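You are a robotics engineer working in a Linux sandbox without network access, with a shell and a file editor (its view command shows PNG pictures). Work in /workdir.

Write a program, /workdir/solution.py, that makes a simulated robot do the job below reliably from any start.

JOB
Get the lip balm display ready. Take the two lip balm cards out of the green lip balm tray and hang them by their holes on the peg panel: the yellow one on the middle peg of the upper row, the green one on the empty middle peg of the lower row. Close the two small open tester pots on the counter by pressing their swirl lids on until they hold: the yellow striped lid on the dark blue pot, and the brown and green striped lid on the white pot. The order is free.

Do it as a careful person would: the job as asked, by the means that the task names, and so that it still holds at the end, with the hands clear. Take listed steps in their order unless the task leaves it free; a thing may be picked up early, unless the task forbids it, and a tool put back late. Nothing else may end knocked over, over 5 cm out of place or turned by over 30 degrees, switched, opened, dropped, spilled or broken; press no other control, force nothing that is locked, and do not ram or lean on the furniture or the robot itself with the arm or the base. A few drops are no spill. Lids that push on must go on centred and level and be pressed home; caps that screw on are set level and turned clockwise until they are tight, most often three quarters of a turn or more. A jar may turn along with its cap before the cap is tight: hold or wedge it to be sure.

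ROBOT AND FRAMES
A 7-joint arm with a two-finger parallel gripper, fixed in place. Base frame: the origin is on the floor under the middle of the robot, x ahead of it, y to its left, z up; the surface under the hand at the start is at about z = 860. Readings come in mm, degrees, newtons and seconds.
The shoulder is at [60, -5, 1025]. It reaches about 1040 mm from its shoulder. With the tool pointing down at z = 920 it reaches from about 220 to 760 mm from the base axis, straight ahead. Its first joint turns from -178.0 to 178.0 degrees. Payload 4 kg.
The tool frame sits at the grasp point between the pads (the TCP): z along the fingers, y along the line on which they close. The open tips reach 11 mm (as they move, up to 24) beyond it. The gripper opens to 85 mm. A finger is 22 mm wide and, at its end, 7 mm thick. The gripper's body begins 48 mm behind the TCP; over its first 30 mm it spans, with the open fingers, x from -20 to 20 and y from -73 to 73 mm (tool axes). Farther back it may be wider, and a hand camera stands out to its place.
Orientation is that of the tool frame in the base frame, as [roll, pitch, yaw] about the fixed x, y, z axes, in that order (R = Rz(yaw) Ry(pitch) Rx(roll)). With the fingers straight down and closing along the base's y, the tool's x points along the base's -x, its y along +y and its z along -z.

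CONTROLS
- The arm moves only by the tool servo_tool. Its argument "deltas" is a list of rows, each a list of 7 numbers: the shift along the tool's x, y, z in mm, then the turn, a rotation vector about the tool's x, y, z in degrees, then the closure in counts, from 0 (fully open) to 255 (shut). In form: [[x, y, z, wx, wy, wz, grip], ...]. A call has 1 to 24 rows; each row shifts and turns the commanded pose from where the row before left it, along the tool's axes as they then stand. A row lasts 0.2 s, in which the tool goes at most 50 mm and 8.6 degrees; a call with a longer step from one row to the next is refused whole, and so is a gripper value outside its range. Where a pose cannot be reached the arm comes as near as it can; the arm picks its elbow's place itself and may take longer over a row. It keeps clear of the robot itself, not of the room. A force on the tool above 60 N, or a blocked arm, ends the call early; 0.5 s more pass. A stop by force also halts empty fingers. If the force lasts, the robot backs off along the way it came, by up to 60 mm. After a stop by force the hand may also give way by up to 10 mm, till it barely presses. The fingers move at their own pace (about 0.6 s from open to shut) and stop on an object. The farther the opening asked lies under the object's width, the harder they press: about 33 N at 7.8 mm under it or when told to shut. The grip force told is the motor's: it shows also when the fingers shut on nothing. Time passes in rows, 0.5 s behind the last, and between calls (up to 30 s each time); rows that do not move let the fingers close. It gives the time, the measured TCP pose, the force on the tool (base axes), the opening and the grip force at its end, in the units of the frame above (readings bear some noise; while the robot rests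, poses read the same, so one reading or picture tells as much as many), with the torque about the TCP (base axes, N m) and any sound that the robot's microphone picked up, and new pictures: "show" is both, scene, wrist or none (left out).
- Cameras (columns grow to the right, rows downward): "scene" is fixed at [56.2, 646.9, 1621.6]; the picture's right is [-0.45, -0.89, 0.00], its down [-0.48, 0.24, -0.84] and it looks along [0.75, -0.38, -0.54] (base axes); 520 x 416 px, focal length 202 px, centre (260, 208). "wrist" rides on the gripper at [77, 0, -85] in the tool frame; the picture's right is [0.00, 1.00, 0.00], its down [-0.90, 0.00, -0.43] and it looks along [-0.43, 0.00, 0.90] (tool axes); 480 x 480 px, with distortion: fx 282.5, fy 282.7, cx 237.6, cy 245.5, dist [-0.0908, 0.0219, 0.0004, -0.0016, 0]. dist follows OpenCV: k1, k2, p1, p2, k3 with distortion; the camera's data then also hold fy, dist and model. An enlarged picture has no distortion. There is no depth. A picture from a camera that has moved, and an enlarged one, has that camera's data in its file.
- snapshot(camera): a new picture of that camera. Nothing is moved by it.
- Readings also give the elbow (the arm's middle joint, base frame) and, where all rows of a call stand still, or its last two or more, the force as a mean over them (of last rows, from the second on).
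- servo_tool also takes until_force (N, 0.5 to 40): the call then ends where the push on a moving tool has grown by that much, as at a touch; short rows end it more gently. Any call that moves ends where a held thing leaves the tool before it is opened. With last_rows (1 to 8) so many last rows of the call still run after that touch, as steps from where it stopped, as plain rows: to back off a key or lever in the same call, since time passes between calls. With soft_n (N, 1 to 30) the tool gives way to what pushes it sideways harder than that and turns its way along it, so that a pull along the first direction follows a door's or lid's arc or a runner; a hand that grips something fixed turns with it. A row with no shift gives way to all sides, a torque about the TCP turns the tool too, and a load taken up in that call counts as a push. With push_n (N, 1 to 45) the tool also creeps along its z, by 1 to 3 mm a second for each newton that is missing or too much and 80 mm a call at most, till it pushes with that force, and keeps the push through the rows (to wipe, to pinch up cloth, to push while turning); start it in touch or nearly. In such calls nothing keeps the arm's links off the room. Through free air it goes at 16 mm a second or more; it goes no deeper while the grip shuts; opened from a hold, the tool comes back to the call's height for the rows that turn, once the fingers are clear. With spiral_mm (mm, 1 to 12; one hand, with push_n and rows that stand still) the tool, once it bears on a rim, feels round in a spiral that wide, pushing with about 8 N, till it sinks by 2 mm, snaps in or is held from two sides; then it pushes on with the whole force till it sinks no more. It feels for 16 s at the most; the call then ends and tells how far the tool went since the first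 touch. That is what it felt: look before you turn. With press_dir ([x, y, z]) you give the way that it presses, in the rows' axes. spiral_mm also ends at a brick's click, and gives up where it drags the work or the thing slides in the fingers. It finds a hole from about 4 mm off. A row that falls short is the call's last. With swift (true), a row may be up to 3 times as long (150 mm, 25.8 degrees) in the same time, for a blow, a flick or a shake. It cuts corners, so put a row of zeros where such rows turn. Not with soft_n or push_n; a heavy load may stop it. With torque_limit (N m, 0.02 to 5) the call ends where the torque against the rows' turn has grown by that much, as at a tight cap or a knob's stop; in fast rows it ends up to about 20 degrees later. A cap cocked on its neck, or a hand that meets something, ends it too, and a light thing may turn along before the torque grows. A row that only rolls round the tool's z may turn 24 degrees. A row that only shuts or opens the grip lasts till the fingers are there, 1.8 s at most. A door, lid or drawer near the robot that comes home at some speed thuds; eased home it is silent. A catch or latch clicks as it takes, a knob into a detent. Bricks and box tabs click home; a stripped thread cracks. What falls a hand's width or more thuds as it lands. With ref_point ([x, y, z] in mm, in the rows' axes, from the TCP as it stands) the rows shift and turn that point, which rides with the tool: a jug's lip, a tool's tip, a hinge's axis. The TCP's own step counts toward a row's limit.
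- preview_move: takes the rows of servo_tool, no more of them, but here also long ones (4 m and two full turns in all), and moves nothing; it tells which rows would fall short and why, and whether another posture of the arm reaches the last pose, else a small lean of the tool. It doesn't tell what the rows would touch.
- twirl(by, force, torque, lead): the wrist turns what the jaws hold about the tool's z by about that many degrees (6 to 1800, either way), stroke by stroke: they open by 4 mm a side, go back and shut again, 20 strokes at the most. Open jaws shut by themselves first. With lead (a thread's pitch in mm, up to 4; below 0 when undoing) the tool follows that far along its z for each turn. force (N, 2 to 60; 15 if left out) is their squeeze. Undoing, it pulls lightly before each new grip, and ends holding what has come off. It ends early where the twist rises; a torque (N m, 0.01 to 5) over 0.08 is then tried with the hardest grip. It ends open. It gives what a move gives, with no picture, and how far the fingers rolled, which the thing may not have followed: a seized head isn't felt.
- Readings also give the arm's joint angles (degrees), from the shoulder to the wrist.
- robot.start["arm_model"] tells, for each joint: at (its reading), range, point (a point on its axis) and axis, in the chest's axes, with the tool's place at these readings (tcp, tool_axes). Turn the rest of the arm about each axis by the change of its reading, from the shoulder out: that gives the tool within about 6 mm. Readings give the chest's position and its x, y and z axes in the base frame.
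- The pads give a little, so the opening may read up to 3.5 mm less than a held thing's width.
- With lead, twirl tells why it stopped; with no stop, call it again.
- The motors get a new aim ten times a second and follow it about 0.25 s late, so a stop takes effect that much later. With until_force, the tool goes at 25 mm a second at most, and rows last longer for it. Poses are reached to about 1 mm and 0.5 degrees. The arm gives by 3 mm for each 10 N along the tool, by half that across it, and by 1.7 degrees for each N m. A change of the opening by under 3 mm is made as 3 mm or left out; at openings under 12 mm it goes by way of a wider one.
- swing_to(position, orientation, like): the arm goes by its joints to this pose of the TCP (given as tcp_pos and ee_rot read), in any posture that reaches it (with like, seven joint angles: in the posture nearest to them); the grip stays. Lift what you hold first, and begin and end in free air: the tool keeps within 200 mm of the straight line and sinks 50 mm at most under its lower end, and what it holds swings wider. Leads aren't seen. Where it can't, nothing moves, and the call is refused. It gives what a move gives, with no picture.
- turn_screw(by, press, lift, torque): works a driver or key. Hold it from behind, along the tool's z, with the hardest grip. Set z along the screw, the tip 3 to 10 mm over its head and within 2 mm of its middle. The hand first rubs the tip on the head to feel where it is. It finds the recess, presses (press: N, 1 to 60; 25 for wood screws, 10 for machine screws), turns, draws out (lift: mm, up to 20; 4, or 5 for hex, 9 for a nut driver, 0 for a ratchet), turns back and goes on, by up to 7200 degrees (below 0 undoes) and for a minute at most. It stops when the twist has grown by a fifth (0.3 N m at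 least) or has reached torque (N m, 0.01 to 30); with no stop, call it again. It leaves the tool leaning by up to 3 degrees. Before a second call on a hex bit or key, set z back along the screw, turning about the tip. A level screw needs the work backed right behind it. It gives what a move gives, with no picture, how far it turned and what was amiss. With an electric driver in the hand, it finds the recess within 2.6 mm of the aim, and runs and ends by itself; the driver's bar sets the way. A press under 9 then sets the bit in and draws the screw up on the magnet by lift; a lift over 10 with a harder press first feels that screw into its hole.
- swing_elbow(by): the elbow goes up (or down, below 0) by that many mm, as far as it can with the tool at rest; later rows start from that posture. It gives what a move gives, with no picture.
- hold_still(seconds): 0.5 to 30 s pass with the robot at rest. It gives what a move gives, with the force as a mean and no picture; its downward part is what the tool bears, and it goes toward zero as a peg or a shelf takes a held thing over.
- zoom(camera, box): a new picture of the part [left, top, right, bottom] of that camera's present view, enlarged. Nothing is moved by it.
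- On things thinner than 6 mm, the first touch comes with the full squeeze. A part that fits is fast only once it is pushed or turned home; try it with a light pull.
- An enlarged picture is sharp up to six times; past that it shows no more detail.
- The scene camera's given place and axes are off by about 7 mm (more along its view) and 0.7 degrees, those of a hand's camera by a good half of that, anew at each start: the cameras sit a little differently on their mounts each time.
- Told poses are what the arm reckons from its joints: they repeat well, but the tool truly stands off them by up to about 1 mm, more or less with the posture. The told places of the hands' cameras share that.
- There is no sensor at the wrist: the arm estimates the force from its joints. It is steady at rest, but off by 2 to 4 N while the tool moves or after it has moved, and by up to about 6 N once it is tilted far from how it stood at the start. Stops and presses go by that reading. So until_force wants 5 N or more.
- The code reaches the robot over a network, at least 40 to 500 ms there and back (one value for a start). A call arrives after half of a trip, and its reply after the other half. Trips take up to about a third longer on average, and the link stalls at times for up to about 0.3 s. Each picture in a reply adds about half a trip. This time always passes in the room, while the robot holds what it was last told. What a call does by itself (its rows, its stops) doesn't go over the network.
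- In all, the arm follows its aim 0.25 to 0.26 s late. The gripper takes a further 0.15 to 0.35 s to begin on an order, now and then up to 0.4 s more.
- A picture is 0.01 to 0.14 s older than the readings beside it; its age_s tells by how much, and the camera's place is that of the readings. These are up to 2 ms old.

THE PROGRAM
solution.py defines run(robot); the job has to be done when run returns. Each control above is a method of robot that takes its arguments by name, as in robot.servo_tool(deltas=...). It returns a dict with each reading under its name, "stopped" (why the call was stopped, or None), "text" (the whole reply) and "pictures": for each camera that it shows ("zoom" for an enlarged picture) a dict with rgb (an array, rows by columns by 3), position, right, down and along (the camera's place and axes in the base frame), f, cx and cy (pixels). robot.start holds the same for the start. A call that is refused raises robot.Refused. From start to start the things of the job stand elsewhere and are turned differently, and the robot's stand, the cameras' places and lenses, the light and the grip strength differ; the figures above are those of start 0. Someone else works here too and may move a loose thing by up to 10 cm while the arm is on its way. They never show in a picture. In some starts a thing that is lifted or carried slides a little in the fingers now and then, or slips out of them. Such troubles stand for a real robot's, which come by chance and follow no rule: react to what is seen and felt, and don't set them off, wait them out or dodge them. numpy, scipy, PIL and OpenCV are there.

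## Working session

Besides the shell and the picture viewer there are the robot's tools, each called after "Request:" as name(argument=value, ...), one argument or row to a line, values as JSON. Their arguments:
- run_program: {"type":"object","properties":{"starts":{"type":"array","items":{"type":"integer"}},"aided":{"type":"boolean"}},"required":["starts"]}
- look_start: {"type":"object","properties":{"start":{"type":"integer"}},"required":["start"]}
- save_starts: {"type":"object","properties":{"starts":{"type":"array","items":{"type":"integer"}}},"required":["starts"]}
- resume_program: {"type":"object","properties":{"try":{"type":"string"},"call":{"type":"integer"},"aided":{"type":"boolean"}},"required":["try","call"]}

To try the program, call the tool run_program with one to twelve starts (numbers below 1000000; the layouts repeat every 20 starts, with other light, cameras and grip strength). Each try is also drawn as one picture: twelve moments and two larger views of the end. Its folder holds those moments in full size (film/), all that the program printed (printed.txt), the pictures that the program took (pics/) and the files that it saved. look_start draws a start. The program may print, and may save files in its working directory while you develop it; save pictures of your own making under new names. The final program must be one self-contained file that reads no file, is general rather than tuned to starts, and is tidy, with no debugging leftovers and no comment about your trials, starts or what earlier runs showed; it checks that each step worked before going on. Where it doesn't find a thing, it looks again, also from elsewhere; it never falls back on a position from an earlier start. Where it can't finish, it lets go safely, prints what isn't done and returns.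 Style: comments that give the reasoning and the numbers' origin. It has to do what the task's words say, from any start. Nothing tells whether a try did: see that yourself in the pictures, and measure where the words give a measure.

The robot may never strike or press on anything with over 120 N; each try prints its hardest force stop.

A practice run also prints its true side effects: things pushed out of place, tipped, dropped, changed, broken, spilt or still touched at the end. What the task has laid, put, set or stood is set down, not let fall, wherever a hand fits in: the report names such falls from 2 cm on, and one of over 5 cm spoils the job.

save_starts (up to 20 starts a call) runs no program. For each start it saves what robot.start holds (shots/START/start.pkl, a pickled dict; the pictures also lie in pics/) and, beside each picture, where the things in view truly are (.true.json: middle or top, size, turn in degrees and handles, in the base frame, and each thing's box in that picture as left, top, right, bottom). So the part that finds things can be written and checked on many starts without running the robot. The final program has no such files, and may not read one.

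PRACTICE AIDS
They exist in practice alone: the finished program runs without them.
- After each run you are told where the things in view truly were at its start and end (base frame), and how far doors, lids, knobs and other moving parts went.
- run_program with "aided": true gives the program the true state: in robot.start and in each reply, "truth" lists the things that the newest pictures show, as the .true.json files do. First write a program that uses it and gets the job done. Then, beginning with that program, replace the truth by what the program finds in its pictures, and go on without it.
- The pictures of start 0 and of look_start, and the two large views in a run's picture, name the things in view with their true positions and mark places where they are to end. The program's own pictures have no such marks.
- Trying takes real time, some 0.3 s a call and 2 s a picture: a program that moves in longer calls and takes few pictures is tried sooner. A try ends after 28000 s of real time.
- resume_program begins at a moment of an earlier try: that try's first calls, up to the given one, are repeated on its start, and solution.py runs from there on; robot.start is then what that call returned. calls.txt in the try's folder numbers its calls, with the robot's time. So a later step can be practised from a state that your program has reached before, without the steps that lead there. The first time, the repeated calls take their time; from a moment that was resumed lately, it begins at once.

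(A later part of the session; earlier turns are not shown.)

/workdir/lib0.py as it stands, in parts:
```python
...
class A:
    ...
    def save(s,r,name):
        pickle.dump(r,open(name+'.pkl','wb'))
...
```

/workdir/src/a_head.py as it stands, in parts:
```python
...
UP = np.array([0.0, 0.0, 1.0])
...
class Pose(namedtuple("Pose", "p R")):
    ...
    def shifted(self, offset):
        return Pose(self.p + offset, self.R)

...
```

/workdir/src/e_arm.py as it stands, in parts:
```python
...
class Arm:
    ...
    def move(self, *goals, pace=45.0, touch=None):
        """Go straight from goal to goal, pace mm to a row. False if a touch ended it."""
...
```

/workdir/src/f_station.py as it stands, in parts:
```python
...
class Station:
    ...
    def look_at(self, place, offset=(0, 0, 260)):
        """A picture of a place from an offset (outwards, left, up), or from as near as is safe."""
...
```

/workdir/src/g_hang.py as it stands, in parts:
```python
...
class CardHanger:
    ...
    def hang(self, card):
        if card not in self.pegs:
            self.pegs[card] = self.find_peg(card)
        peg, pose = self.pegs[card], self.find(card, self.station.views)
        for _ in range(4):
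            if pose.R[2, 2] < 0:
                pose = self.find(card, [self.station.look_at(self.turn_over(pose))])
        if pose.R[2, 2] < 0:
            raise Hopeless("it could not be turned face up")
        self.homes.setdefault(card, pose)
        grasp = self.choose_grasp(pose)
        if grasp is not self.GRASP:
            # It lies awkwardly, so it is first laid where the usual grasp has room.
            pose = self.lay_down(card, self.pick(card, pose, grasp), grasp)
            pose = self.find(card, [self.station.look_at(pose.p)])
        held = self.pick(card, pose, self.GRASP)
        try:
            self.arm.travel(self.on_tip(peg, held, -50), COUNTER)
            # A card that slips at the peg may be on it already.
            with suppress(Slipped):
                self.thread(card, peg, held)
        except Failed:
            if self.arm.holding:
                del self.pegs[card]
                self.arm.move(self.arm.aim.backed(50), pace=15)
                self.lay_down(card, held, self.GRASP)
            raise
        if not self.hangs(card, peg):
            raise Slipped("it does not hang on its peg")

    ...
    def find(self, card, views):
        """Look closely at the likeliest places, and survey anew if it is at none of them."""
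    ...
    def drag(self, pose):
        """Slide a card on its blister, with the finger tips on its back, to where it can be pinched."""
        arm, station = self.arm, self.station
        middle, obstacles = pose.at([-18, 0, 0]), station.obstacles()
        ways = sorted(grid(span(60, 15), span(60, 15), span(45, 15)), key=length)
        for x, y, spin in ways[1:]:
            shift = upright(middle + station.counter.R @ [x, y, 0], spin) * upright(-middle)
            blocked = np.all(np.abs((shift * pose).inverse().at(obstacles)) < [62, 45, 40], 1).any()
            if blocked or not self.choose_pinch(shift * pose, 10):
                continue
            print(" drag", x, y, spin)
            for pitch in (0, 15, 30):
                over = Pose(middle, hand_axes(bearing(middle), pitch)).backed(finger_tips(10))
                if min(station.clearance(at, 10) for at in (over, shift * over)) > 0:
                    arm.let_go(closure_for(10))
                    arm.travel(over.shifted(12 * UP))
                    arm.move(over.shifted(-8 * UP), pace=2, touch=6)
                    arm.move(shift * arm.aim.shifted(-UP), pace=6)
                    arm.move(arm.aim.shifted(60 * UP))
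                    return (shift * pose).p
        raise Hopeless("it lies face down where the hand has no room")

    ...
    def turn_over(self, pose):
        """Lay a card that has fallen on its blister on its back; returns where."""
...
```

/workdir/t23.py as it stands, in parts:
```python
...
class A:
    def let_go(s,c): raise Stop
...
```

```bash
cd /workdir && cat src/f_station.py src/h_close.py src/i_run.py; cat build.sh final.sh xb.py x11.py x7.py
```

```text
# ---------------------------------------------------------------- the work place

def block(x, y, z, spacing=20):
    """Points that fill a box, given by its three ranges."""
    return grid(*(np.linspace(low, high, 1 + int(np.ceil((high - low) / spacing))) for low, high in (x, y, z)))


def rim(depth, width, front, back):
    """The upper edge of an open box, with the heights of its front and back walls."""
    x, y = depth / 2, width / 2
    return mirrored(line([-x, 3, front], [-x, y, front], 6), line([-x, y, front], [x, y, back], 6),
                    line([x, 3, back], [x, y, back], 6))


# Measured from pictures, in the panel's frame brought down to the counter: the price checker,
# its display, the shelves at the counter's left end, the back wall, the pegs, the cards on them.
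FURNITURE = np.concatenate([
    block((-372, -60), (-447, -228), (30, 50)), block((-125, -50), (-450, -230), (180, 320)),
    block((-330, 136), (395, 395), (0, 700)), block((136, 136), (-350, 395), (0, 680)),
    grid(np.arange(0, 136, 15), [-220, 0, 220], [320, 500]),
    block((45, 125), (175, 265), (200, 515)), block((45, 125), (-265, -175), (200, 515)),
    block((5, 125), (-45, 45), (380, 515))])
RIMS = {"tray": rim(150, 320, 25, 60), "bin": rim(200, 170, 85, 85)}


class Station:
    """What is known of the counter and the things on it, and the looking that tells it."""

    def __init__(self, arm):
        self.arm = arm
        pictures = []
        arm.let_go(0)
        for angle in (-35, 10, 55):
            arm.swing(around_base(angle, 385, 1220, 22))
            pictures.append(arm.snapshot())
        arm.mount_error, arm.white = find_mount_error(pictures, arm.mount), find_white(pictures)
        self.views, self.surveys = [arm.view(picture) for picture in pictures], 0
        self.panel, overview = self.find_panel()
        self.counter = self.panel.shifted((COUNTER - TIP_HEIGHT) * UP)
        self.boxes = self.find_boxes(self.views + [overview])
        self.places = {kind: place for kind in (YELLOW_LID, GREEN_LID, BLUE_POT, WHITE_POT)
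                       for place in self.spots(kind, self.views)[:1]}

    def find_panel(self):
        """Look over the top of the panel; the yellow card and the yellow bin stand before it."""
        yellow = [bearing(place) for view in self.views
                  for score, place in YELLOW_CARD.front.patches(view, COUNTER, 40) if score > 0.75]
        ahead = np.mean(yellow) - 15 if yellow else 0.0
        for aside in (0, -25, 25, -50):
            self.arm.swing(around_base(ahead + aside, 500, 1600, 76))
            panel, score = find_panel(self.arm.look())
            if score > 0.6:
                self.arm.travel(panel * Pose(np.array([-240.0, 0, 220]), hand_axes(0, 72)))
                view = self.arm.look()
                panel, score = find_panel(view)
                if score > 0.85:
                    return panel, view
        raise Failed("the peg panel was not found")

    def find_boxes(self, views):
        """The poses of the tray and of the returns bin behind it, from their rims."""
        boxes, front = {}, -550.0
        for name, sideways in (("tray", (-30, 220)), ("bin", (-170, 50))):
            half = RIMS[name][:, 0, 0].max()
            offsets = block((front + half, 136 - half), sideways, (0, 0), 6) @ self.counter.R.T
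            pose = slide_outline(views, RIMS[name][::3], self.counter, offsets, 0.4, 4.0)
            boxes[name], support = fit_outline(views, RIMS[name], pose, [5, 5, 0, 0, 0, 3], (8, 4), 0.1)
            print(" walls", boxes[name].p, heading(boxes[name].R[:, 0]), support)
            front = min(self.counter.inverse().at(pose.p)[0] + half, -70.0)
        return boxes

    # -- room

    def within(self, place):
        """Whether a place is on the counter, left of the price checker or in front of it."""
        x, y, _ = self.counter.inverse().at(place)
        return -635 < x < 136 and y < 365 and y > (-500 if x < -380 else -225)

    def walls(self):
        return np.concatenate([pose.at(RIMS[name][:, 0] * [1, 1, share])
                               for name, pose in self.boxes.items() for share in (1, 0.7, 0.4)])

    def obstacles(self, but=()):
        rounds = [place + arc([0, 0, height], 16, spacing=45)[:, 0] for kind, place in self.places.items()
                  if kind not in but for height in ((13, 37) if kind.is_lid else (13,))]
        return np.concatenate([self.counter.at(FURNITURE), self.walls(), *rounds])

    def clearance(self, pose, opening, but=()):
        """How much room the hand has at a pose: under 0 where it collides or cannot get."""
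        if joints_for(pose) is None:
            return -np.inf
        low, high = hand_boxes(opening)
        points = pose.inverse().at(self.obstacles(but))
        points = points[np.abs(points[:, :2]).max(1) < 150, None]
        lowest = np.minimum(low * pose.R[2], high * pose.R[2]).sum(1) + pose.p[2] - COUNTER
        return np.maximum(low - points, points - high).max(-1).min(initial=lowest[1:].min())

    def free_places(self, near, radius, but=()):
        """Places with that much bare counter around them, the nearest first."""
        places = self.counter.at(block((radius - 615, -100), (-400, 350 - radius), (0, 0), 40))
        obstacles = self.obstacles(but)
        obstacles = obstacles[obstacles[:, 2] < COUNTER + 100, :2]
        free = [place for place in places if np.linalg.norm(obstacles - place[:2], axis=1).min() > radius]
        return sorted(free, key=lambda place: length(place - near))

    # -- looking

    def look_at(self, place, offset=(0, 0, 260)):
        """A picture of a place from an offset (outwards, left, up), or from as near as is safe."""
        camera = upright(np.r_[place[:2], COUNTER], bearing(place)).at(offset)
        inwards = self.counter.at([-400, 40, max(offset[2], 260)]) - camera
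        for share in np.arange(0, 1, 0.08):
            eye = upright(camera + share * inwards, bearing(camera + share * inwards))
            ahead, left, up = eye.inverse().at(place)
            roll, slant = np.degrees(np.arctan2([left, ahead], [-up, np.hypot(left, up)]))
            # The camera looks 25 degrees farther down than the fingers point.
            for pitch in slant + np.array([28, 13, 0, 40]):
                axes = eye.R @ turn("x", roll) @ hand_axes(0, pitch)
                pose = Pose(eye.p - axes @ self.arm.mount.p, axes)
                # A fallen card may stand on end, 125 mm high.
                pose = pose.shifted(max(0.0, COUNTER + 140 - pose.p[2]) * UP)
                if not strain(pose) and self.clearance(pose, 85) > 20:
                    self.arm.unwind()
                    self.arm.travel(pose)
                    return self.arm.look()
        self.arm.rest()
        return self.arm.look()

    def survey(self):
        """New pictures of the whole work place, each time from elsewhere."""
        self.surveys += 1
        offset = (0, (0, 80, -80)[self.surveys % 3], 340)
        self.arm.let_go(0)
        self.views = [self.look_at(self.counter.at([x, y, 0]), offset)
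                      for x, y in ((-100, -60), (-100, 180), (-480, 170), (-480, -170))]
        for name, pose in self.boxes.items():
            pose, support = fit_outline(self.views, RIMS[name], pose, [10, 10, 0, 0, 0, 3], (14, 8, 4), 0.1)
            print(" walls", pose.p, heading(pose.R[:, 0]), support)
            if support > 0.45:
                self.boxes[name] = pose
        return self.views

    def spots(self, kind, views):
        """Places that look like a lid or pot of that kind, the likeliest first."""
        found = [spot for view in views for spot in spot_round_things(view)[kind] if self.within(spot[1])]
        return [place for _, place in sorted(found, key=lambda spot: -spot[0])]


# ---------------------------------------------------------------- closing the pots

class PotCloser:
    """Takes a lid by its rim, sets it on its pot and presses it home from above."""

    # The closure for an opening of 52 mm; lids and pots are 32 mm wide.
    OPEN = 100
    # Heights of the lid's rim over the counter: carried, on the pot's neck, and home.
    CARRIED, ON_NECK, HOME = 18.0, 13.0, 9.4

    def __init__(self, station):
        self.station, self.arm, self.places = station, station.arm, station.places

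    def close(self, lid, pot):
        arm, places = self.arm, self.places
        self.locate(lid)
        try:
            # After a slip the lid may be on its pot already, hiding it.
            if pot in places and length(places[lid] - places[pot]) < 20:
                grasp, snapped = self.choose_grasps([lid], (lid, pot))[0].shifted(self.HOME * UP), False
                arm.let_go(self.OPEN)
                arm.travel(grasp.shifted(35 * UP))
            else:
                grasp = self.put_on(lid, pot)
                snapped = self.press(grasp)
            if not self.holds(lid, grasp, snapped):
                self.put_aside(lid, pot, self.station.free_places(places[pot], 60, (lid,))[0])
                raise Failed("the lid did not hold")
            self.set_down(lid, grasp.shifted(-2 * UP))
        except Slipped:
            places[lid] = self.under_tips(arm.pose)
            raise

    # -- finding

    def locate(self, kind):
        """Look closely at the likeliest places, and survey anew if it is at none of them."""
        station = self.station
        for again in range(3):
            if again:
                station.survey()
            last_seen = [self.places.pop(kind)] if kind in self.places else []
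            for centre in apart(last_seen + station.spots(kind, station.views), 40)[:3]:
                for place in station.spots(kind, [station.look_at(centre, (40, 0, 240))])[:2]:
                    view = self.arm.zoom(place, 70)
                    place, support = fit_round(view, LID_EDGES if kind.is_lid else POT_EDGES, place, 12)
                    print(" round", kind.name, place, round(support, 2), getattr(identify_round(view, place), "name", None))
                    if support > 0.6 and identify_round(view, place) is kind:
                        self.places[kind] = place
                        return
        raise Hopeless(f"the {kind.name} was not found")

    # -- handling

    @staticmethod
    def rim_grasp(place, yaw, lean):
        """Closed on a lid the finger tips are 23.5 mm beyond the TCP; they end 2.7 mm over its rim."""
        return Pose(place + 2.7 * UP, hand_axes(yaw, -lean)).backed(23.5)

    @staticmethod
    def under_tips(pose):
        return np.r_[pose.at([0, 0, 23.5])[:2], COUNTER]

    def choose_grasps(self, kinds, but=()):
        """Poses of the hand at lids or pots, turned to where the fingers have room.

        Near the base the hand has to lean back. It leans alike at all, so the lid stays level.
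        """
        for lean in (0, 6, 12, 18):
            grasps = []
            for kind in kinds:
                place, options = self.places[kind], []
                for aside in range(-120, 121, 15):
                    pose = self.rim_grasp(place, bearing(place) + aside, lean)
                    room = min(self.station.clearance(pose.shifted(up * UP), 52, (kind, *but)) for up in (0, 100))
                    options += [(min(room, 15) - abs(aside) / 60, pose)] if room > -3 else []
                grasps += [max(options, key=lambda option: option[0])[1]] if options else []
            if len(grasps) == len(kinds):
                return grasps
        raise Failed("the hand has no room at the lid or the pot")

    def put_on(self, lid, pot):
        """Leave the lid over the pot's neck; returns the pose for holding it there."""
        self.locate(pot)
        at_lid, at_pot = self.choose_grasps([lid, pot])
        held = self.pick(lid, at_lid)
        self.carry(at_pot.shifted(self.CARRIED * UP), (lid, pot))
        try:
            self.enter(pot, held)
        except Failed:
            if self.arm.holding:
                self.put_aside(lid, pot, self.places[lid])
            raise
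        self.places[lid] = self.places[pot]
        self.arm.let_go(self.OPEN)
        return self.arm.pose.shifted((self.HOME - self.rim_height(held)) * UP)

    def pick(self, lid, grasp):
        """Take the lid; returns its pose in the tool's frame."""
        arm, place = self.arm, self.places[lid]
        arm.let_go(self.OPEN)
        arm.travel(grasp.shifted(45 * UP))
        # Someone may move the lid meanwhile, so it is looked at before each step.
        for step in ("down", "shut"):
            seen, support = fit_round(arm.zoom(place + 10 * UP, 50), LID_EDGES, place, 4)
            print(" lid", seen, round(support, 2))
            if support < 0.55 or step == "down" and not arm.move(grasp.shifted(seen - place), pace=10, touch=8):
                raise Failed("the lid was not where it had been seen")
        arm.take()
        seen, support = fit_round(arm.zoom(seen + 10 * UP, 50), LID_EDGES, seen, 5)
        print(" gripped", seen, round(support, 2))
        held = arm.pose.inverse() * upright(seen, heading(arm.pose.R[:, 0]))
        arm.move(arm.aim.shifted(self.CARRIED * UP), pace=10)
        return held

    def carry(self, goal, but):
        """Go no higher than the things on the way call for."""
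        ends = [self.arm.aim, goal]
        way = arc_between(*ends, spacing=15)
        # The lid stands out 5 mm from the fingers.
        needed = min(9.0, *(self.station.clearance(pose, 32, but) - 0.5 for pose in ends))
        for rise in (0, 15, 30, 60, 110):
            if all(self.station.clearance(pose.shifted(rise * UP), 32, but) > needed for pose in way):
                break
        print(" carry", rise)
        self.arm.travel(goal, goal.p[2] + rise)

    def rim_height(self, held):
        return self.arm.pose.at(held.p)[2] - COUNTER

    def enter(self, pot, held):
        """Set the lid over the pot's neck, which takes it only within 0.7 mm of the middle.

        Camera and arm are together about that far off, so light taps feel for the place.
        The height of a tap tells whether the lid went in; a miss rules out its spot.
        """
        arm = self.arm
        errors = grid(span(2.4, 0.2), span(2.4, 0.2), [0])
        odds = np.exp(-0.5 * (errors ** 2).sum(1) / 0.7 ** 2)
        for _ in range(20):
            expected = arm.pose.at(held.p)
            view = arm.zoom(expected, 50)
            rim, rim_support = fit_round(view, LID_EDGES, expected, 3)
            place, support = fit_round(view, POT_WALL, self.places[pot], 2)
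            if support < 0.7:
                place, support = fit_round(view, POT_WALL, self.places[pot], 8)
            print(" enter", rim - expected, round(rim_support, 2), place, round(support, 2))
            if support < 0.55:
                raise Failed("the pot was not where it had been seen")
            if rim_support < 0.4 or length(rim - expected) > 1.3:
                raise Failed("the lid slid in the fingers")
            self.places[pot] = place
            centred = arm.pose.p + place + (self.ON_NECK + 2.5) * UP - rim
            goal = centred + errors[np.argmax(odds)]
            # The joints stick by up to 0.6 mm, so it is the measured pose that is steered.
            for _ in range(3):
                over = arm.aim.shifted(goal - arm.pose.p)
                arm.move(over.shifted(3 * UP), over, pace=6)
                if length((goal - arm.pose.p)[:2]) < 0.5:
                    break
            tried = (arm.pose.p - centred) * [1, 1, 0]
            arm.move(arm.aim.shifted((self.HOME - 4 - self.rim_height(held)) * UP), pace=1.5, touch=5)
            print(" tap", round(self.rim_height(held), 1), errors[np.argmax(odds)], tried)
            if self.rim_height(held) < self.ON_NECK - 1.2:
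                return
            odds *= 1 - 0.85 * np.exp(-(np.linalg.norm(errors - tried, axis=1) / 0.7) ** 4)
        raise Failed("the lid did not go over the pot's neck")

    def press(self, grasp):
        """Press on the lid's tip, 27 mm over its rim, with the shut fingers; True if it snaps.

        Pushed by its flanks, it would slide in the grip. Each step adds about 7 N; lids take
        45 N at most, and one that gives way by more than its seat allows has tipped.
        """
        arm, snapped = self.arm, False
        arm.move(grasp.shifted(34 * UP), pace=15)
        arm.grip(255)
        arm.move(grasp.shifted(18 * UP), pace=3, touch=5)
        touched = arm.pose.p[2]
        for _ in range(10):
            snapped = "snap" in arm.heard
            if snapped or arm.reply["ft_force"][2] > 46 or arm.pose.p[2] < touched - 5:
                break
            arm.move(arm.aim.shifted(-3.5 * UP), pace=2)
        arm.move(grasp.shifted(34 * UP), pace=15)
        arm.grip(self.OPEN)
        return snapped

    def holds(self, lid, grasp, snapped):
        """A light pull: a lid that holds takes its pot along."""
        arm = self.arm
        if not arm.move(grasp, pace=10, touch=8):
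            raise Failed("something was in the fingers' way")
        arm.take()
        before, place = arm.pose, self.under_tips(arm.pose)
        arm.move(arm.aim.shifted(12 * UP), pace=6)
        view = arm.zoom(place + 15 * UP, 50)
        left, lifted = (fit_round(view, POT_WALL, at, 2.5)[1] for at in (place, place + arm.pose.p - before.p))
        print(" holds", left, lifted, snapped)
        # Under its lid the white pot may be hard to make out; left behind, it is plain to see.
        return lifted > left or snapped and left < 0.7

    def put_aside(self, lid, pot, place):
        """Take a held lid off the pot and set it down."""
        arm = self.arm
        arm.move(arm.aim.shifted(6 * UP))
        self.places[lid] = place
        goal = self.choose_grasps([lid])[0]
        self.carry(goal.shifted((self.CARRIED + 6) * UP), (lid,))
        self.set_down(lid, goal.shifted(-2 * UP))

    def set_down(self, lid, lowest):
        arm = self.arm
        arm.move(lowest, pace=4, touch=5)
        self.places[lid] = self.under_tips(arm.pose)
        arm.let_go(self.OPEN)
        arm.move(arm.aim.shifted(60 * UP), pace=20)


# ---------------------------------------------------------------- the job

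def attempt(station, step, things, tries=6):
    """Do one step, starting it afresh after each mishap. Returns why it failed, or None."""
    arm, mishap = station.arm, None
    for _ in range(tries):
        try:
            if isinstance(mishap, Slipped) and isinstance(things[0], Card):
                station.survey()
            return step(*things)
        except (Failed, arm.robot.Refused) as failure:
            mishap = failure
            print(f"{things[0].name}: {mishap}")
            arm.withdraw()
            if isinstance(mishap, Hopeless):
                break
    return mishap


def run(robot):
    arm = Arm(robot)
    try:
        station = Station(arm)
    except Failed as failure:
        print(f"Nothing is done: {failure}.")
        return
    hanger, closer = CardHanger(station), PotCloser(station)
    # The upper card goes first, so that nothing is carried over the lower one.
    steps = [("hang the yellow card", hanger.hang, (YELLOW_CARD,)),
             ("hang the green card", hanger.hang, (GREEN_CARD,)),
             ("close the dark blue pot", closer.close, (YELLOW_LID, BLUE_POT)),
             ("close the white pot", closer.close, (GREEN_LID, WHITE_POT))]
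    for name, step, things in steps:
        failure = attempt(station, step, things)
        print(f"Not done: {name} ({failure})." if failure else f"Done: {name}.")
    with suppress(Failed):
        arm.travel(around_base(0, 400, 1200, 22))
#!/bin/bash
# dev build; optional extra file(s)
cd /workdir; cat src/[a-i]_*.py dev_tail.py "$@" > solution.py; python -m pyflakes solution.py 2>/dev/null | grep -v "multiple imports\|redefinition\|inject\|imported but" ; python -c "import ast;ast.parse(open('solution.py').read())"
#!/bin/bash
cd /workdir; cat src/0_doc.py src/[a-i]_*.py | grep -v '^\s*print(" ' > solution.py; python -m pyflakes solution.py 2>/dev/null; python -c "import ast;ast.parse(open('solution.py').read())"; wc -l solution.py
def boot(robot,card=None):
    robot.start=robot.servo_tool(deltas=[[0]*7],show='wrist'); arm=Arm(robot)
    if arm.aim.p[2]<1100: arm.move(arm.aim.shifted((1100-arm.aim.p[2])*UP))
    arm.travel(around_base(bearing(arm.aim.p),385,1220,22))
    station=Station(arm); return arm,station,CardHanger(station)
def back(station,place):
    v=station.look_at(place,(20,0,280)); r=[search_card(CARD_BACK,[v],p) for p in [place]+[p for s,p in CARD_BACK.patches(v,COUNTER+30,40) if length(p-place)<80][:2]]
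    pose,q=max(r,key=lambda x:x[1]); loc=station.counter.inverse()*pose
    print('BACK',loc.p,'x',loc.R[:,0].round(2)*100,'n',loc.R[:,2].round(2)*100,'tilt',round(angle_between(pose.R[:,2],UP)),round(q,2)); return pose
def lies(name):
    t=SPY.T[name]; return t['centre'],t['yaw'],t['tilt']
NAME='lemon lip balm'
def _run(robot):
    arm,station,h=boot(robot); card=GREEN_CARD if NAME[0]=='m' else YELLOW_CARD
    def hook(n,k):
        st=[f.name for f in traceback.extract_stack()]
        if n=='servo_tool' and 'turn_over' in st and 'rest' not in st and 'travel' not in st:
            print(' T',lies(NAME)); return dict(k,show='wrist')
    robot.hook=hook
    station.survey()
    print('RESULT',attempt(station,h.hang,(card,),tries=3))
# drop loop for cards
DROPS=4
def _run(robot):
    arm=Arm(robot); station=Station(arm); hanger=CardHanger(station)
    rng=np.random.default_rng(int(abs(robot.start['pictures']['wrist']['rgb'].sum()))%100000); left=[0]; name=['']
    move=Arm.move; plan_=[None]
    def hook(n,k):
        st=[f.name for f in traceback.extract_stack()]
        if n=='servo_tool' and left[0]>0 and arm.holding and 'travel' in st and st[st.index('travel')-1]=='hang':
            rows=k['deltas']; i=len(rows) if rng.random()<.45 else int(rng.integers(1,len(rows))); left[0]-=1
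            rows=rows[:i]+[[*r[:6],80] for r in rows[i:i+2]]
            rows=rows[:22]+[[0,0,0,0,0,0,80]]*(2 if i>=len(rows) else 0)
            print('DROP at row',i,'of',len(k['deltas'])); plan_[0]=True
            return dict(k,deltas=rows)
    robot.hook=hook
    sv=Station.survey
    def survey(self):
        SPY.T.pop(name[0],None); r=sv(self); t=SPY.T.get(name[0])
        print('LIES',t and (self.counter.inverse().at(t['centre']).round(),'yaw',round(t['yaw']+90-heading(self.counter.R[:,0])),'tilt',t['tilt']), 'bin',self.counter.inverse().at(self.boxes['bin'].p)[:2].round()); return r
    Station.survey=survey
    for card,nm in ((YELLOW_CARD,'lemon lip balm'),(GREEN_CARD,'mint lip balm')):
        left[0]=DROPS; name[0]=nm
        for _ in range(DROPS+1):
            n=left[0]; f=attempt(station,hanger.hang,(card,),tries=3)
            if not f or n==left[0]: break
            station.survey()
        print('RESULT',card.name,f,'drops',DROPS-left[0])
```

```bash
cd /workdir && python - <<'E'
import re
p='src/g_hang.py'; s=open(p).read()
s=s.replace("""                    arm.move(shift * arm.aim.shifted(-UP), pace=6)
                    arm.move(arm.aim.shifted(60 * UP))
""","""                    print(" touched", arm.pose.p, over.p, arm.reply["ft_force"])
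                    arm.move(arm.aim.shifted(-3 * UP), pace=2)
                    print(" pressed", arm.pose.p, arm.reply["ft_force"])
                    arm.move(shift * arm.aim, pace=6)
                    print(" dragged", arm.pose.p, arm.reply["ft_force"])
                    arm.move(arm.aim.shifted(60 * UP))
""")
s=s.replace("""            if pose.R[2, 2] < 0:
                pose = self.find(card, [self.station.look_at(self.turn_over(pose))])
""","""            if pose.R[2, 2] < 0:
                place = self.turn_over(pose)
                self.arm.let_go(0)
                pose = self.find(card, [self.station.look_at(place)])
""")
open(p,'w').write(s)
E
./build.sh xb.py x11.py; cat dev_tail.py | head -80; ls runs 2>/dev/null | tail -5; ls | head -80
```

```text
# ======== development harness (not part of the final program)
import sys, pickle, traceback, time
np.set_printoptions(precision=1, suppress=True, linewidth=200)
class Spy:
    def __init__(s, robot):
        s.r = robot; s.start = robot.start; s.Refused = robot.Refused; s.n = 0; s.arm = robot.start; s.T = {}; s.see(robot.start); s.hook = None
    def see(s, r):
        for t in r.get('truth', []):
            c = t.get('centre', t.get('top'))
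            if t['name'].endswith('lip balm') and c[2] > 1000: continue
            s.T[t['name']] = t
    def __getattr__(s, name):
        def call(**k):
            if s.hook: k = s.hook(name, k) or k
            r = getattr(s.r, name)(**k); s.n += 1; s.see(r)
            who = [f.name for f in traceback.extract_stack()[:-1] if f.name not in ('move', 'look', 'zoom', 'snapshot', 'grip', 'let_go', 'travel', 'swing', '<listcomp>', '<genexpr>')][-1]
            if 'tcp_pos' in r:
                s.arm = r
                print(f"  {s.n} {who} {name[:5]} t{r['time_s']} p{r['tcp_pos']} r{r['ee_rot']} F{r['ft_force']} w{r['grip_width']} g{r['gripper_force']} q{np.round(r['joint angles']).astype(int).tolist()}", (r['stopped'] or '')[:70], 'HEARD ' + r['heard'] if r.get('heard') else '', 'SHORT' if 'short' in r['text'] else '')
            if r.get('pictures'):
                d = dict(r); d['arm'] = {k: s.arm[k] for k in ('tcp_pos', 'ee_rot', 'grip_width', 'joint angles')}
                pickle.dump(d, open('%03d_%s.pkl' % (s.n, who), 'wb')); print(f'  {s.n} {who} {name}')
            return r
        return call
_run = run
def run(robot):
    global SPY
    out = open('log.txt', 'w', buffering=1); sys.stdout = out; SPY = Spy(robot)
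    if 'inject' in globals(): inject(SPY)
    try: _run(SPY)
    except Exception: traceback.print_exc(file=out)
    finally: sys.stdout = sys.__stdout__; out.close()
    print(''.join([l for l in open('log.txt') if not l.startswith(' ')][-4:])[-200:], 'calls', SPY.n, 't', SPY.arm['time_s'])
050_start24
051_start100
052_start24
053_start24
054_start100
aided.py
build.sh
dev.py
dev_tail.py
e1.py
e2.py
e3.py
exp_common.py
final.sh
kin.py
lg.sh
lib0.py
mont.py
old
pics
runs
shots
show.py
solution.py
src
st.py
start0
summ.py
t1.py
t10.py
t11.py
t12.py
t13.py
t14.py
t15.py
t16.py
t17.py
t18.py
t19.py
t2.py
t20.py
t21.py
t22.py
t23.py
t3.py
t4.py
t5.py
t6.py
t7.py
t8.py
t9.py
t_common.py
tr.sh
v
x1.py
x10.py
x11.py
x12.py
x13.py
x2.py
x3.py
x4.py
x5.py
x6.py
x7.py
x8.py
x9.py
xb.py
```

Request:
resume_program(
  try="031_start100",
  call=34,
  aided=true,
)

```text
start 100: the program ran to its end; ended at 293 s after 123 calls; force stops 0; side effects: returns bin was pushed out of place; picture: runs/055_start100/film.png
truly, at the start (base frame, mm): lemon lip balm middle [490.0, 385.0, 880.0], turned -89.0 degrees; upper middle peg top [868.0, 160.0, 1360.0], turned -90.0 degrees; mint lip balm middle [490.0, 283.0, 880.0], turned -89.0 degrees; lower middle peg top [845.0, 160.0, 1180.0], turned -90.0 degrees; lemon lip balm tester middle [348.0, 312.0, 866.0], turned -24.0 degrees; mint lip balm tester middle [265.0, 88.0, 866.0], turned -31.0 degrees; price checker switch middle [456.0, -112.0, 899.0], turned to 12.0 degrees (shut -12.0, open 12.0); void key middle [456.0, -190.0, 898.0], slid to -0.0 (shut 0.0, open 3.0); clear key middle [456.0, -250.0, 898.0], slid to -0.0 (shut 0.0, open 3.0); mint swirl lid middle [310.0, 0.0, 873.0], turned -90.0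 degrees; returns bin middle [720.0, 108.0, 902.0], turned -90.0 degrees; mint lip balm middle [864.0, -60.0, 1307.0], turned -90.0 degrees; label printer lid middle [648.0, -450.0, 950.0], turned to -0.0 degrees (shut 0.0, open 110.0); lip balm tray middle [490.0, 278.0, 890.0], turned -90.0 degrees
truly, at the end (base frame, mm): lemon lip balm middle [825.0, 160.0, 1309.0], turned -86.0 degrees; upper middle peg top [868.0, 160.0, 1360.0], turned -90.0 degrees; mint lip balm middle [490.0, 283.0, 880.0], turned -89.0 degrees; lower middle peg top [845.0, 160.0, 1180.0], turned -90.0 degrees; lemon lip balm tester middle [348.0, 312.0, 866.0], turned -24.0 degrees; mint lip balm tester middle [265.0, 88.0, 866.0], turned -31.0 degrees; lemon lip balm middle [911.0, 160.0, 1307.0], turned -91.0 degrees; mint lip balm middle [864.0, -60.0, 1307.0], turned -90.0 degrees; lemon lip balm middle [864.0, 380.0, 1307.0], turned -90.0 degrees; mint lip balm middle [910.0, -60.0, 1307.0], turned -90.0 degrees; lemon lip balm middle [910.0, 380.0, 1307.0], turned -90.0 degrees; lemon lip balm middle [864.0, 380.0, 1127.0], turned -90.0 degrees; lemon lip balm middle [910.0, 380.0, 1127.0], turned -90.0 degrees
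truly, parts that move: price checker switch turns from -12 (shut) to 12 (open) degrees: 12 at the start, 12 to 12 on the way, 12 at the end; void key slides from 0 (shut) to 3 (open) mm: -0 at the start, -0 to -0 on the way, -0 at the end; clear key slides from 0 (shut) to 3 (open) mm: -0 at the start, -0 to -0 on the way, -0 at the end; label printer lid turns from 0 (shut) to 110 (open) degrees: -0 at the start, -0 to -0 on the way, -0 at the end; top stock chest drawer slides from 0 (shut) to 615 (open) mm: 0 at the start, 0 to 0 on the way, 0 at the end; print key slides from 0 (shut) to 3 (open) mm: -0 at the start, -0 to -0 on the way, -0 at the end; second stock chest drawer slides from 0 (shut) to 615 (open) mm: 0 at the start, 0 to 0 on the way, 0 at the end
yellow card: it slipped out of the fingers
RESULT None
 calls 123 t 293.1
```

```bash
cd /workdir && cut -c1-190 runs/055_start100/log.txt | sed -n 14,130p | grep -v "snapshot\|zoom" | sed 's/ q\[.*\]//'
```

```text
  13 find_panel servo t80.6 p[551.9, 163.1, 1587.3] r[-179.9, -72.0, 0.0] F[-3.3, -3.1, 1.8] w84.9 g0.0   
 walls [487.8 277.9 860. ] -0.10951788434083172 0.6096774193548387
 walls [712.8 109.8 860. ] -0.3856702894712918 0.5694444444444444
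  15 survey servo t91.4 p[551.9, 162.7, 1587.3] r[-179.9, -72.0, 0.0] F[-3.3, -3.2, 1.8] w84.9 g0.0   
  16 look_at servo t95.2 p[664.6, 145.9, 1093.6] r[165.2, -25.7, 22.4] F[-2.0, -1.1, 3.6] w84.9 g0.0   
  18 look_at servo t97.6 p[650.3, 371.7, 1093.6] r[165.4, -26.0, 40.7] F[-1.3, 1.1, 1.5] w84.9 g0.1   
  20 look_at servo t100.7 p[262.6, 336.9, 1094.4] r[165.4, -24.9, 68.8] F[-1.5, 2.0, 1.4] w84.9 g0.0   
  22 look_at servo t103.5 p[295.6, 35.6, 1094.4] r[166.1, -23.7, 20.1] F[-2.6, 1.0, 4.5] w84.9 g0.0   
 walls [488.6 276.7 860. ] 0.4530364816667087 0.5445026178010471
 walls [719.1 107.9 860. ] 0.2147936977572128 0.4864864864864865
  24 find_peg servo t107.5 p[730.5, 123.5, 1327.2] r[-179.9, -54.9, 0.3] F[-3.8, 0.5, 1.1] w84.9 g0.1   
  26 find_peg servo t108.5 p[730.1, 158.4, 1327.7] r[-180.0, -54.9, 0.3] F[-3.3, -2.2, 1.7] w84.9 g0.1   
  28 find_peg servo t109.5 p[729.9, 193.6, 1327.6] r[-180.0, -54.9, 0.4] F[-3.0, -2.7, 1.9] w84.9 g0.0   
 peg [ 796.4  160.4 1369. ] 0.7628205128205128
 spot [692.  155.3 885.7] [-0.1  0.7 -0.7] [0.  0.7 0.7] 0.47
 spot [698.7  91.  895.4] [ 0.9  0.3 -0. ] [ 0.  -0.2 -1. ] 0.97
  30 look_at servo t118.2 p[669.9, 101.0, 1010.4] r[171.4, -27.3, 14.9] F[-2.2, 0.7, 3.9] w84.9 g0.1   
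 spot [642.9 164.3 896.9] [0.4 0.1 0.9] [-0.8 -0.4  0.4] 0.48
 spot [755.1  27.6 904.6] [0.3 0.4 0.9] [-0.4 -0.8  0.5] 0.45
 spot [882.9 183.7 852.5] [-0.6 -0.3  0.8] [0.8 0.1 0.6] 0.48
 spot [699.   91.  895.3] [ 0.9  0.3 -0. ] [ 0.  -0.2 -1. ] 0.98
 drag 45.0 30.0 -30.0
 T ([700.0, 87.0, 879.0], 110.0, 167)
  32 drag servo t134.0 p[669.9, 101.2, 1010.4] r[171.4, -27.3, 14.8] F[-2.2, 0.6, 4.0] w10.5 g0.1   
  32 drag servo_tool
  33 drag servo t136.0 p[682.5, 84.5, 931.4] r[-179.9, 0.1, 7.7] F[0.5, -0.2, 3.0] w10.5 g0.1   
 T ([700.0, 87.0, 879.0], 110.0, 167)
  34 drag servo t138.3 p[682.7, 84.2, 921.8] r[180.0, -0.2, 7.7] F[-1.1, -1.5, 5.1] w10.5 g0.3 stopped in row 8: the force on the tool changed by as much as was as
  34 drag servo_tool
 touched [682.7  84.2 921.8] [682.1  85.  919.6] [-1.1, -1.5, 5.1]
 T ([700.0, 87.0, 879.0], 110.0, 168)
  35 drag servo t139.3 p[682.7, 84.1, 921.3] r[179.9, -0.3, 7.6] F[-0.9, -2.0, 6.9] w10.5 g0.4   
  35 drag servo_tool
 pressed [682.7  84.1 921.3] [-0.9, -2.0, 6.9]
 T ([700.0, 87.0, 878.0], 110.0, 168)
  36 drag servo t142.1 p[727.1, 115.4, 920.3] r[179.8, -0.2, -22.3] F[0.5, 0.2, 6.5] w10.5 g0.5   
  36 drag servo_tool
 dragged [727.1 115.4 920.3] [0.5, 0.2, 6.5]
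 T ([735.0, 106.0, 878.0], 86.0, 166)
  37 drag servo t143.1 p[727.3, 115.4, 977.4] r[179.9, -0.2, -22.4] F[-0.1, 0.3, 3.2] w10.5 g0.1   
  37 drag servo_tool
  38 hang servo t144.9 p[727.4, 115.3, 978.6] r[179.9, -0.2, -22.4] F[-0.5, 0.2, 1.3] w85.2 g0.1   
  39 look_at servo t147.2 p[717.5, 108.1, 1010.3] r[179.9, -27.8, 9.3] F[-1.8, -1.4, 0.6] w85.2 g0.0   
 spot [736.2 203.1 861.6] [-0.9  0.1 -0.3] [-0.3 -0.   0.9] 0.6
 spot [735.5 109.8 895.9] [ 1.  -0.1 -0. ] [-0.1 -0.2 -1. ] 0.98
  41 look_at servo t151.8 p[712.6, 119.7, 1010.5] r[172.1, -24.4, 14.7] F[-1.3, 0.1, 1.3] w85.2 g0.1   
 spot [735.5 109.9 895.7] [ 1.  -0.1 -0. ] [-0.1 -0.2 -1. ] 0.98
 pinch [ 0.   0.1 -1. ] (np.float64(75.37504717375039), 90)
 T ([735.0, 106.0, 879.0], 86.0, 167)
  43 pinch servo t156.4 p[713.5, 120.4, 1010.4] r[172.1, -24.3, 14.7] F[-2.4, 0.0, 2.9] w76.0 g0.0   
  43 pinch servo_tool
  44 rest servo t159.3 p[438.3, 70.2, 1219.3] r[-180.0, -21.9, 10.6] F[-0.8, 0.0, 2.0] w76.0 g0.0   
  45 rest swing t160.2 p[438.6, 70.4, 1220.5] r[-180.0, -21.9, 10.6] F[0.1, 0.0, 1.8] w76.0 g0.0   
  46 pinch servo t163.2 p[687.9, 99.7, 949.9] r[-175.1, 0.0, -30.1] F[-0.2, 0.5, 3.1] w76.0 g0.0   
 T ([735.0, 106.0, 879.0], 86.0, 167)
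  47 pinch servo t165.5 p[689.2, 103.7, 903.7] r[-175.0, 0.1, -30.1] F[-0.1, 0.4, 0.9] w76.0 g0.0   
  47 pinch servo_tool
 T ([735.0, 106.0, 879.0], 86.0, 167)
  48 pinch servo t168.5 p[689.4, 103.0, 974.2] r[-174.8, 0.0, -29.9] F[-0.5, 1.0, 0.3] w0.9 g18.5   
  48 pinch servo_tool
 T ([731.0, 65.0, 929.0], 63.0, 95)
  49 pinch servo t170.2 p[689.3, 102.6, 1073.1] r[-174.9, 0.1, -29.9] F[0.6, 1.2, 1.6] w0.9 g18.7   
  49 pinch servo_tool
  50 rest servo t173.0 p[438.6, 62.2, 1219.5] r[179.9, -22.0, 9.3] F[-0.7, 1.1, 1.9] w0.9 g18.8   
  51 rest swing t173.8 p[439.3, 62.2, 1219.6] r[179.9, -22.0, 9.3] F[-0.6, 1.0, 2.0] w0.9 g18.5   
  52 turn_over servo t179.7 p[313.4, 185.6, 1038.4] r[120.0, 0.2, -132.7] F[2.0, -1.1, 2.9] w0.9 g18.5   
  53 turn_over servo t180.9 p[313.5, 185.3, 954.6] r[120.1, 0.2, -132.7] F[1.8, 0.4, 2.5] w0.9 g18.5   
 T ([242.0, 175.0, 947.0], 137.0, 30)
  54 turn_over servo t183.5 p[314.4, 185.2, 914.7] r[120.0, 0.2, -132.7] F[2.3, -0.9, 2.2] w0.9 g18.6   
  54 turn_over servo_tool
 T ([243.0, 175.0, 907.0], 137.0, 30)
  55 turn_over servo t184.9 p[314.4, 185.2, 914.6] r[120.0, 0.2, -132.7] F[2.3, -0.9, 2.3] w45.0 g0.0   
  55 turn_over servo_tool
 T ([248.0, 171.0, 893.0], 136.0, 23)
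  56 turn_over servo t187.1 p[359.2, 143.4, 949.9] r[120.1, 0.2, -132.7] F[3.6, 1.6, 2.2] w45.0 g0.0   
  56 turn_over servo_tool
  57 rest servo t190.2 p[373.3, 151.2, 1121.3] r[138.7, 18.0, -84.6] F[2.5, 1.3, 2.8] w45.0 g0.0   SHORT
  58 rest swing t197.3 p[406.9, 167.8, 1219.8] r[-179.7, -22.0, 25.6] F[-1.6, 1.4, 1.5] w45.0 g0.1   
  59 hang servo t198.4 p[406.7, 168.0, 1219.9] r[179.8, -22.2, 25.8] F[-2.8, 0.6, 1.5] w84.9 g0.1   
  60 look_at servo t201.0 p[250.3, 206.5, 1010.1] r[180.0, -28.2, 47.2] F[-0.7, -0.4, 1.7] w84.9 g0.1   
 spot [251.3 167.8 859.4] [-0.7 -0.7  0. ] [0. 0. 1.] 0.94
  62 look_at servo t202.9 p[231.8, 150.8, 1010.0] r[-179.8, -27.3, 41.1] F[-2.4, 0.7, 0.8] w84.9 g0.2   
 spot [251.2 167.8 859.3] [-0.7 -0.7  0. ] [-0.  0.  1.] 0.94
 room -inf
 grasp (180, 0, 0) 25.870367720295235
  64 pick servo t205.0 p[231.8, 151.1, 1010.0] r[-179.9, -27.3, 41.1] F[-2.4, 0.8, 0.8] w60.8 g0.0   
  65 pick servo t207.0 p[267.1, 186.8, 937.4] r[179.6, 0.3, 48.1] F[1.6, 0.8, 1.6] w60.8 g0.1   
  66 pick servo t209.6 p[266.9, 186.1, 886.6] r[179.5, 0.2, 48.0] F[-1.2, 2.2, 1.8] w60.8 g0.0   
  67 pick servo t210.3 p[266.7, 186.0, 882.2] r[179.5, 0.2, 48.0] F[-1.1, 0.2, 1.6] w60.8 g0.0   
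  68 pick servo t211.5 p[266.8, 186.1, 882.6] r[179.6, 0.1, 48.0] F[0.0, 0.4, 1.7] w46.8 g0.1   
  69 tighten servo t212.8 p[266.8, 186.1, 883.0] r[179.6, 0.1, 48.0] F[0.0, -0.7, 2.8] w44.0 g0.6   
  70 tighten servo t214.0 p[266.8, 186.3, 883.2] r[179.8, 0.1, 48.1] F[-0.3, -0.1, 4.7] w41.5 g0.7   
  71 tighten servo t215.3 p[267.3, 186.0, 883.8] r[179.9, 0.0, 47.9] F[-2.2, 0.6, 4.4] w37.5 g1.0   
  72 tighten servo t216.5 p[267.1, 186.2, 884.0] r[180.0, 0.0, 47.9] F[-1.5, 0.9, 5.7] w34.7 g0.9   
  73 tighten servo t218.0 p[266.9, 186.9, 884.3] r[179.9, -0.1, 48.0] F[-2.3, 0.6, 8.7] w31.9 g0.9   
  74 tighten servo t219.4 p[267.0, 185.9, 884.7] r[179.7, 0.1, 48.1] F[-0.6, 0.8, 8.3] w29.4 g0.6   
yellow card: it slipped out of the fingers
  75 withdraw servo t221.0 p[266.9, 185.7, 884.8] r[179.6, 0.2, 48.0] F[0.3, 1.5, 2.0] w52.4 g0.0   
  76 withdraw servo t222.1 p[267.0, 185.9, 942.6] r[179.6, 0.1, 48.0] F[1.1, 0.6, 1.3] w52.4 g0.2   
  77 survey servo t223.3 p[267.1, 186.0, 942.6] r[179.6, 0.1, 48.0] F[0.9, 0.6, 1.4] w85.2 g0.0   
  78 look_at servo t227.0 p[680.4, 43.1, 1093.3] r[-165.4, -25.5, -4.9] F[-0.1, -1.3, 1.2] w85.2 g0.0   
  80 look_at servo t229.4 p[698.4, 280.8, 1093.2] r[-165.4, -25.9, 15.2] F[-0.5, 1.9, 1.7] w85.2 g0.1   
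```

View /workdir/runs/055_start100/film.png

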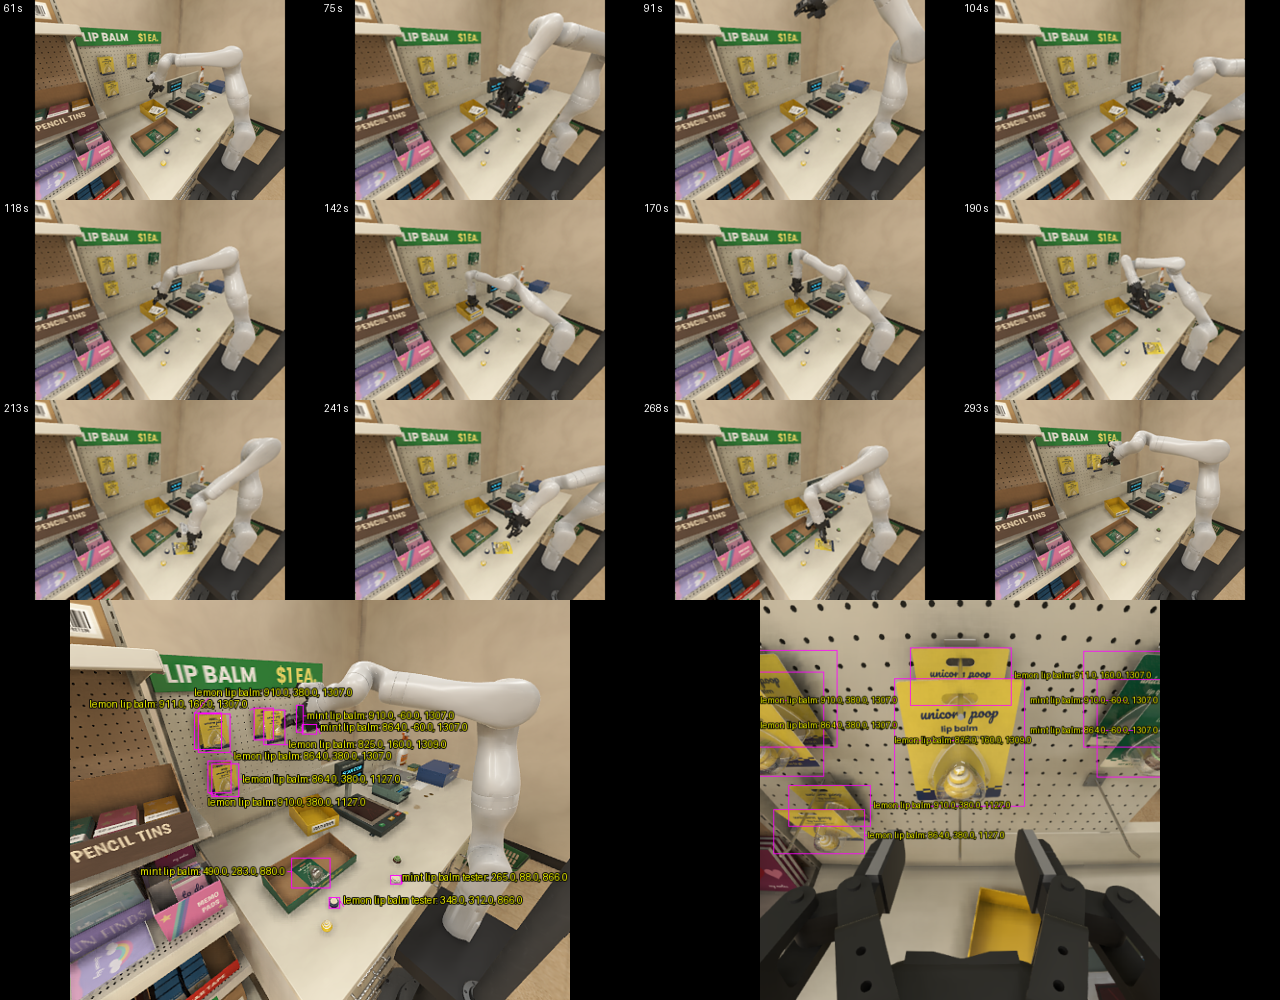

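```bash
cd /workdir && ls runs/055_start100/film runs/055_start100 | head -40; grep -n "^  5[0-9] \|^  60 " runs/055_start100/log.txt | cut -c1-200; python - <<'E'
from PIL import Image
import glob
fs=sorted(glob.glob('runs/055_start100/film/*'))
print(fs)
ims=[Image.open(f) for f in fs if 'scene' in f or True][4:10]
print([i.size for i in ims])
W=Image.new('RGB',(1500,1000))
for k,i in enumerate(ims):
    w,h=i.size
    W.paste(i.crop((int(w*.25),int(h*.25),int(w*.85),int(h*.95))).resize((500,500),Image.LANCZOS),((k%3)*500,(k//3)*500))
W.save('v/a.png')
E
```

```text
runs/055_start100:
001_boot.pkl
006___init__.pkl
008___init__.pkl
010___init__.pkl
012_find_panel.pkl
014_find_panel.pkl
017_look_at.pkl
019_look_at.pkl
021_look_at.pkl
023_look_at.pkl
025_find_peg.pkl
027_find_peg.pkl
029_find_peg.pkl
031_look_at.pkl
032_drag.pkl
034_drag.pkl
035_drag.pkl
036_drag.pkl
037_drag.pkl
040_look_at.pkl
042_look_at.pkl
043_pinch.pkl
047_pinch.pkl
048_pinch.pkl
049_pinch.pkl
054_turn_over.pkl
055_turn_over.pkl
056_turn_over.pkl
061_look_at.pkl
063_look_at.pkl
079_look_at.pkl
081_look_at.pkl
083_look_at.pkl
085_look_at.pkl
087_look_at.pkl
104_look_at.pkl
106_look_at.pkl
109_measure.pkl
111_measure.pkl
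88:  50 rest servo t173.0 p[438.6, 62.2, 1219.5] r[179.9, -22.0, 9.3] F[-0.7, 1.1, 1.9] w0.9 g18.8 q[9, -6, 0, 84, 0, 80, 0]   
89:  51 rest swing t173.8 p[439.3, 62.2, 1219.6] r[179.9, -22.0, 9.3] F[-0.6, 1.0, 2.0] w0.9 g18.5 q[9, -5, 0, 84, 0, 80, 0]   
90:  52 turn_over servo t179.7 p[313.4, 185.6, 1038.4] r[120.0, 0.2, -132.7] F[2.0, -1.1, 2.9] w0.9 g18.5 q[-19, 33, -29, 99, -30, 92, -134]   
91:  53 turn_over servo t180.9 p[313.5, 185.3, 954.6] r[120.1, 0.2, -132.7] F[1.8, 0.4, 2.5] w0.9 g18.5 q[-18, 41, -28, 104, -26, 81, -128]   
93:  54 turn_over servo t183.5 p[314.4, 185.2, 914.7] r[120.0, 0.2, -132.7] F[2.3, -0.9, 2.2] w0.9 g18.6 q[-17, 46, -26, 105, -26, 76, -125]   
94:  54 turn_over servo_tool
96:  55 turn_over servo t184.9 p[314.4, 185.2, 914.6] r[120.0, 0.2, -132.7] F[2.3, -0.9, 2.3] w45.0 g0.0 q[-17, 46, -26, 105, -26, 76, -125]   
97:  55 turn_over servo_tool
99:  56 turn_over servo t187.1 p[359.2, 143.4, 949.9] r[120.1, 0.2, -132.7] F[3.6, 1.6, 2.2] w45.0 g0.0 q[-20, 46, -26, 94, -23, 88, -128]   
100:  56 turn_over servo_tool
101:  57 rest servo t190.2 p[373.3, 151.2, 1121.3] r[138.7, 18.0, -84.6] F[2.5, 1.3, 2.8] w45.0 g0.0 q[-18, 45, -65, 64, 2, 118, -126]   SHORT
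102:  58 rest swing t197.3 p[406.9, 167.8, 1219.8] r[-179.7, -22.0, 25.6] F[-1.6, 1.4, 1.5] w45.0 g0.1 q[22, -5, -3, 84, -1, 80, 1]   
103:  59 hang servo t198.4 p[406.7, 168.0, 1219.9] r[179.8, -22.2, 25.8] F[-2.8, 0.6, 1.5] w84.9 g0.1 q[22, -5, -3, 84, 0, 79, 0]   
104:  60 look_at servo t201.0 p[250.3, 206.5, 1010.1] r[180.0, -28.2, 47.2] F[-0.7, -0.4, 1.7] w84.9 g0.1 q[35, -21, -8, 136, -8, 37, 10]   
['runs/055_start100/film/00_61s.png', 'runs/055_start100/film/01_75s.png', 'runs/055_start100/film/02_91s.png', 'runs/055_start100/film/03_104s.png', 'runs/055_start100/film/04_118s.png', 'runs/055_start100/film/05_142s.png', 'runs/055_start100/film/06_170s.png', 'runs/055_start100/film/07_190s.png', 'runs/055_start100/film/08_213s.png', 'runs/055_start100/film/09_241s.png', 'runs/055_start100/film/10_268s.png', 'runs/055_start100/film/11_293s.png']
[(640, 400), (640, 400), (640, 400), (640, 400), (640, 400), (640, 400)]
```

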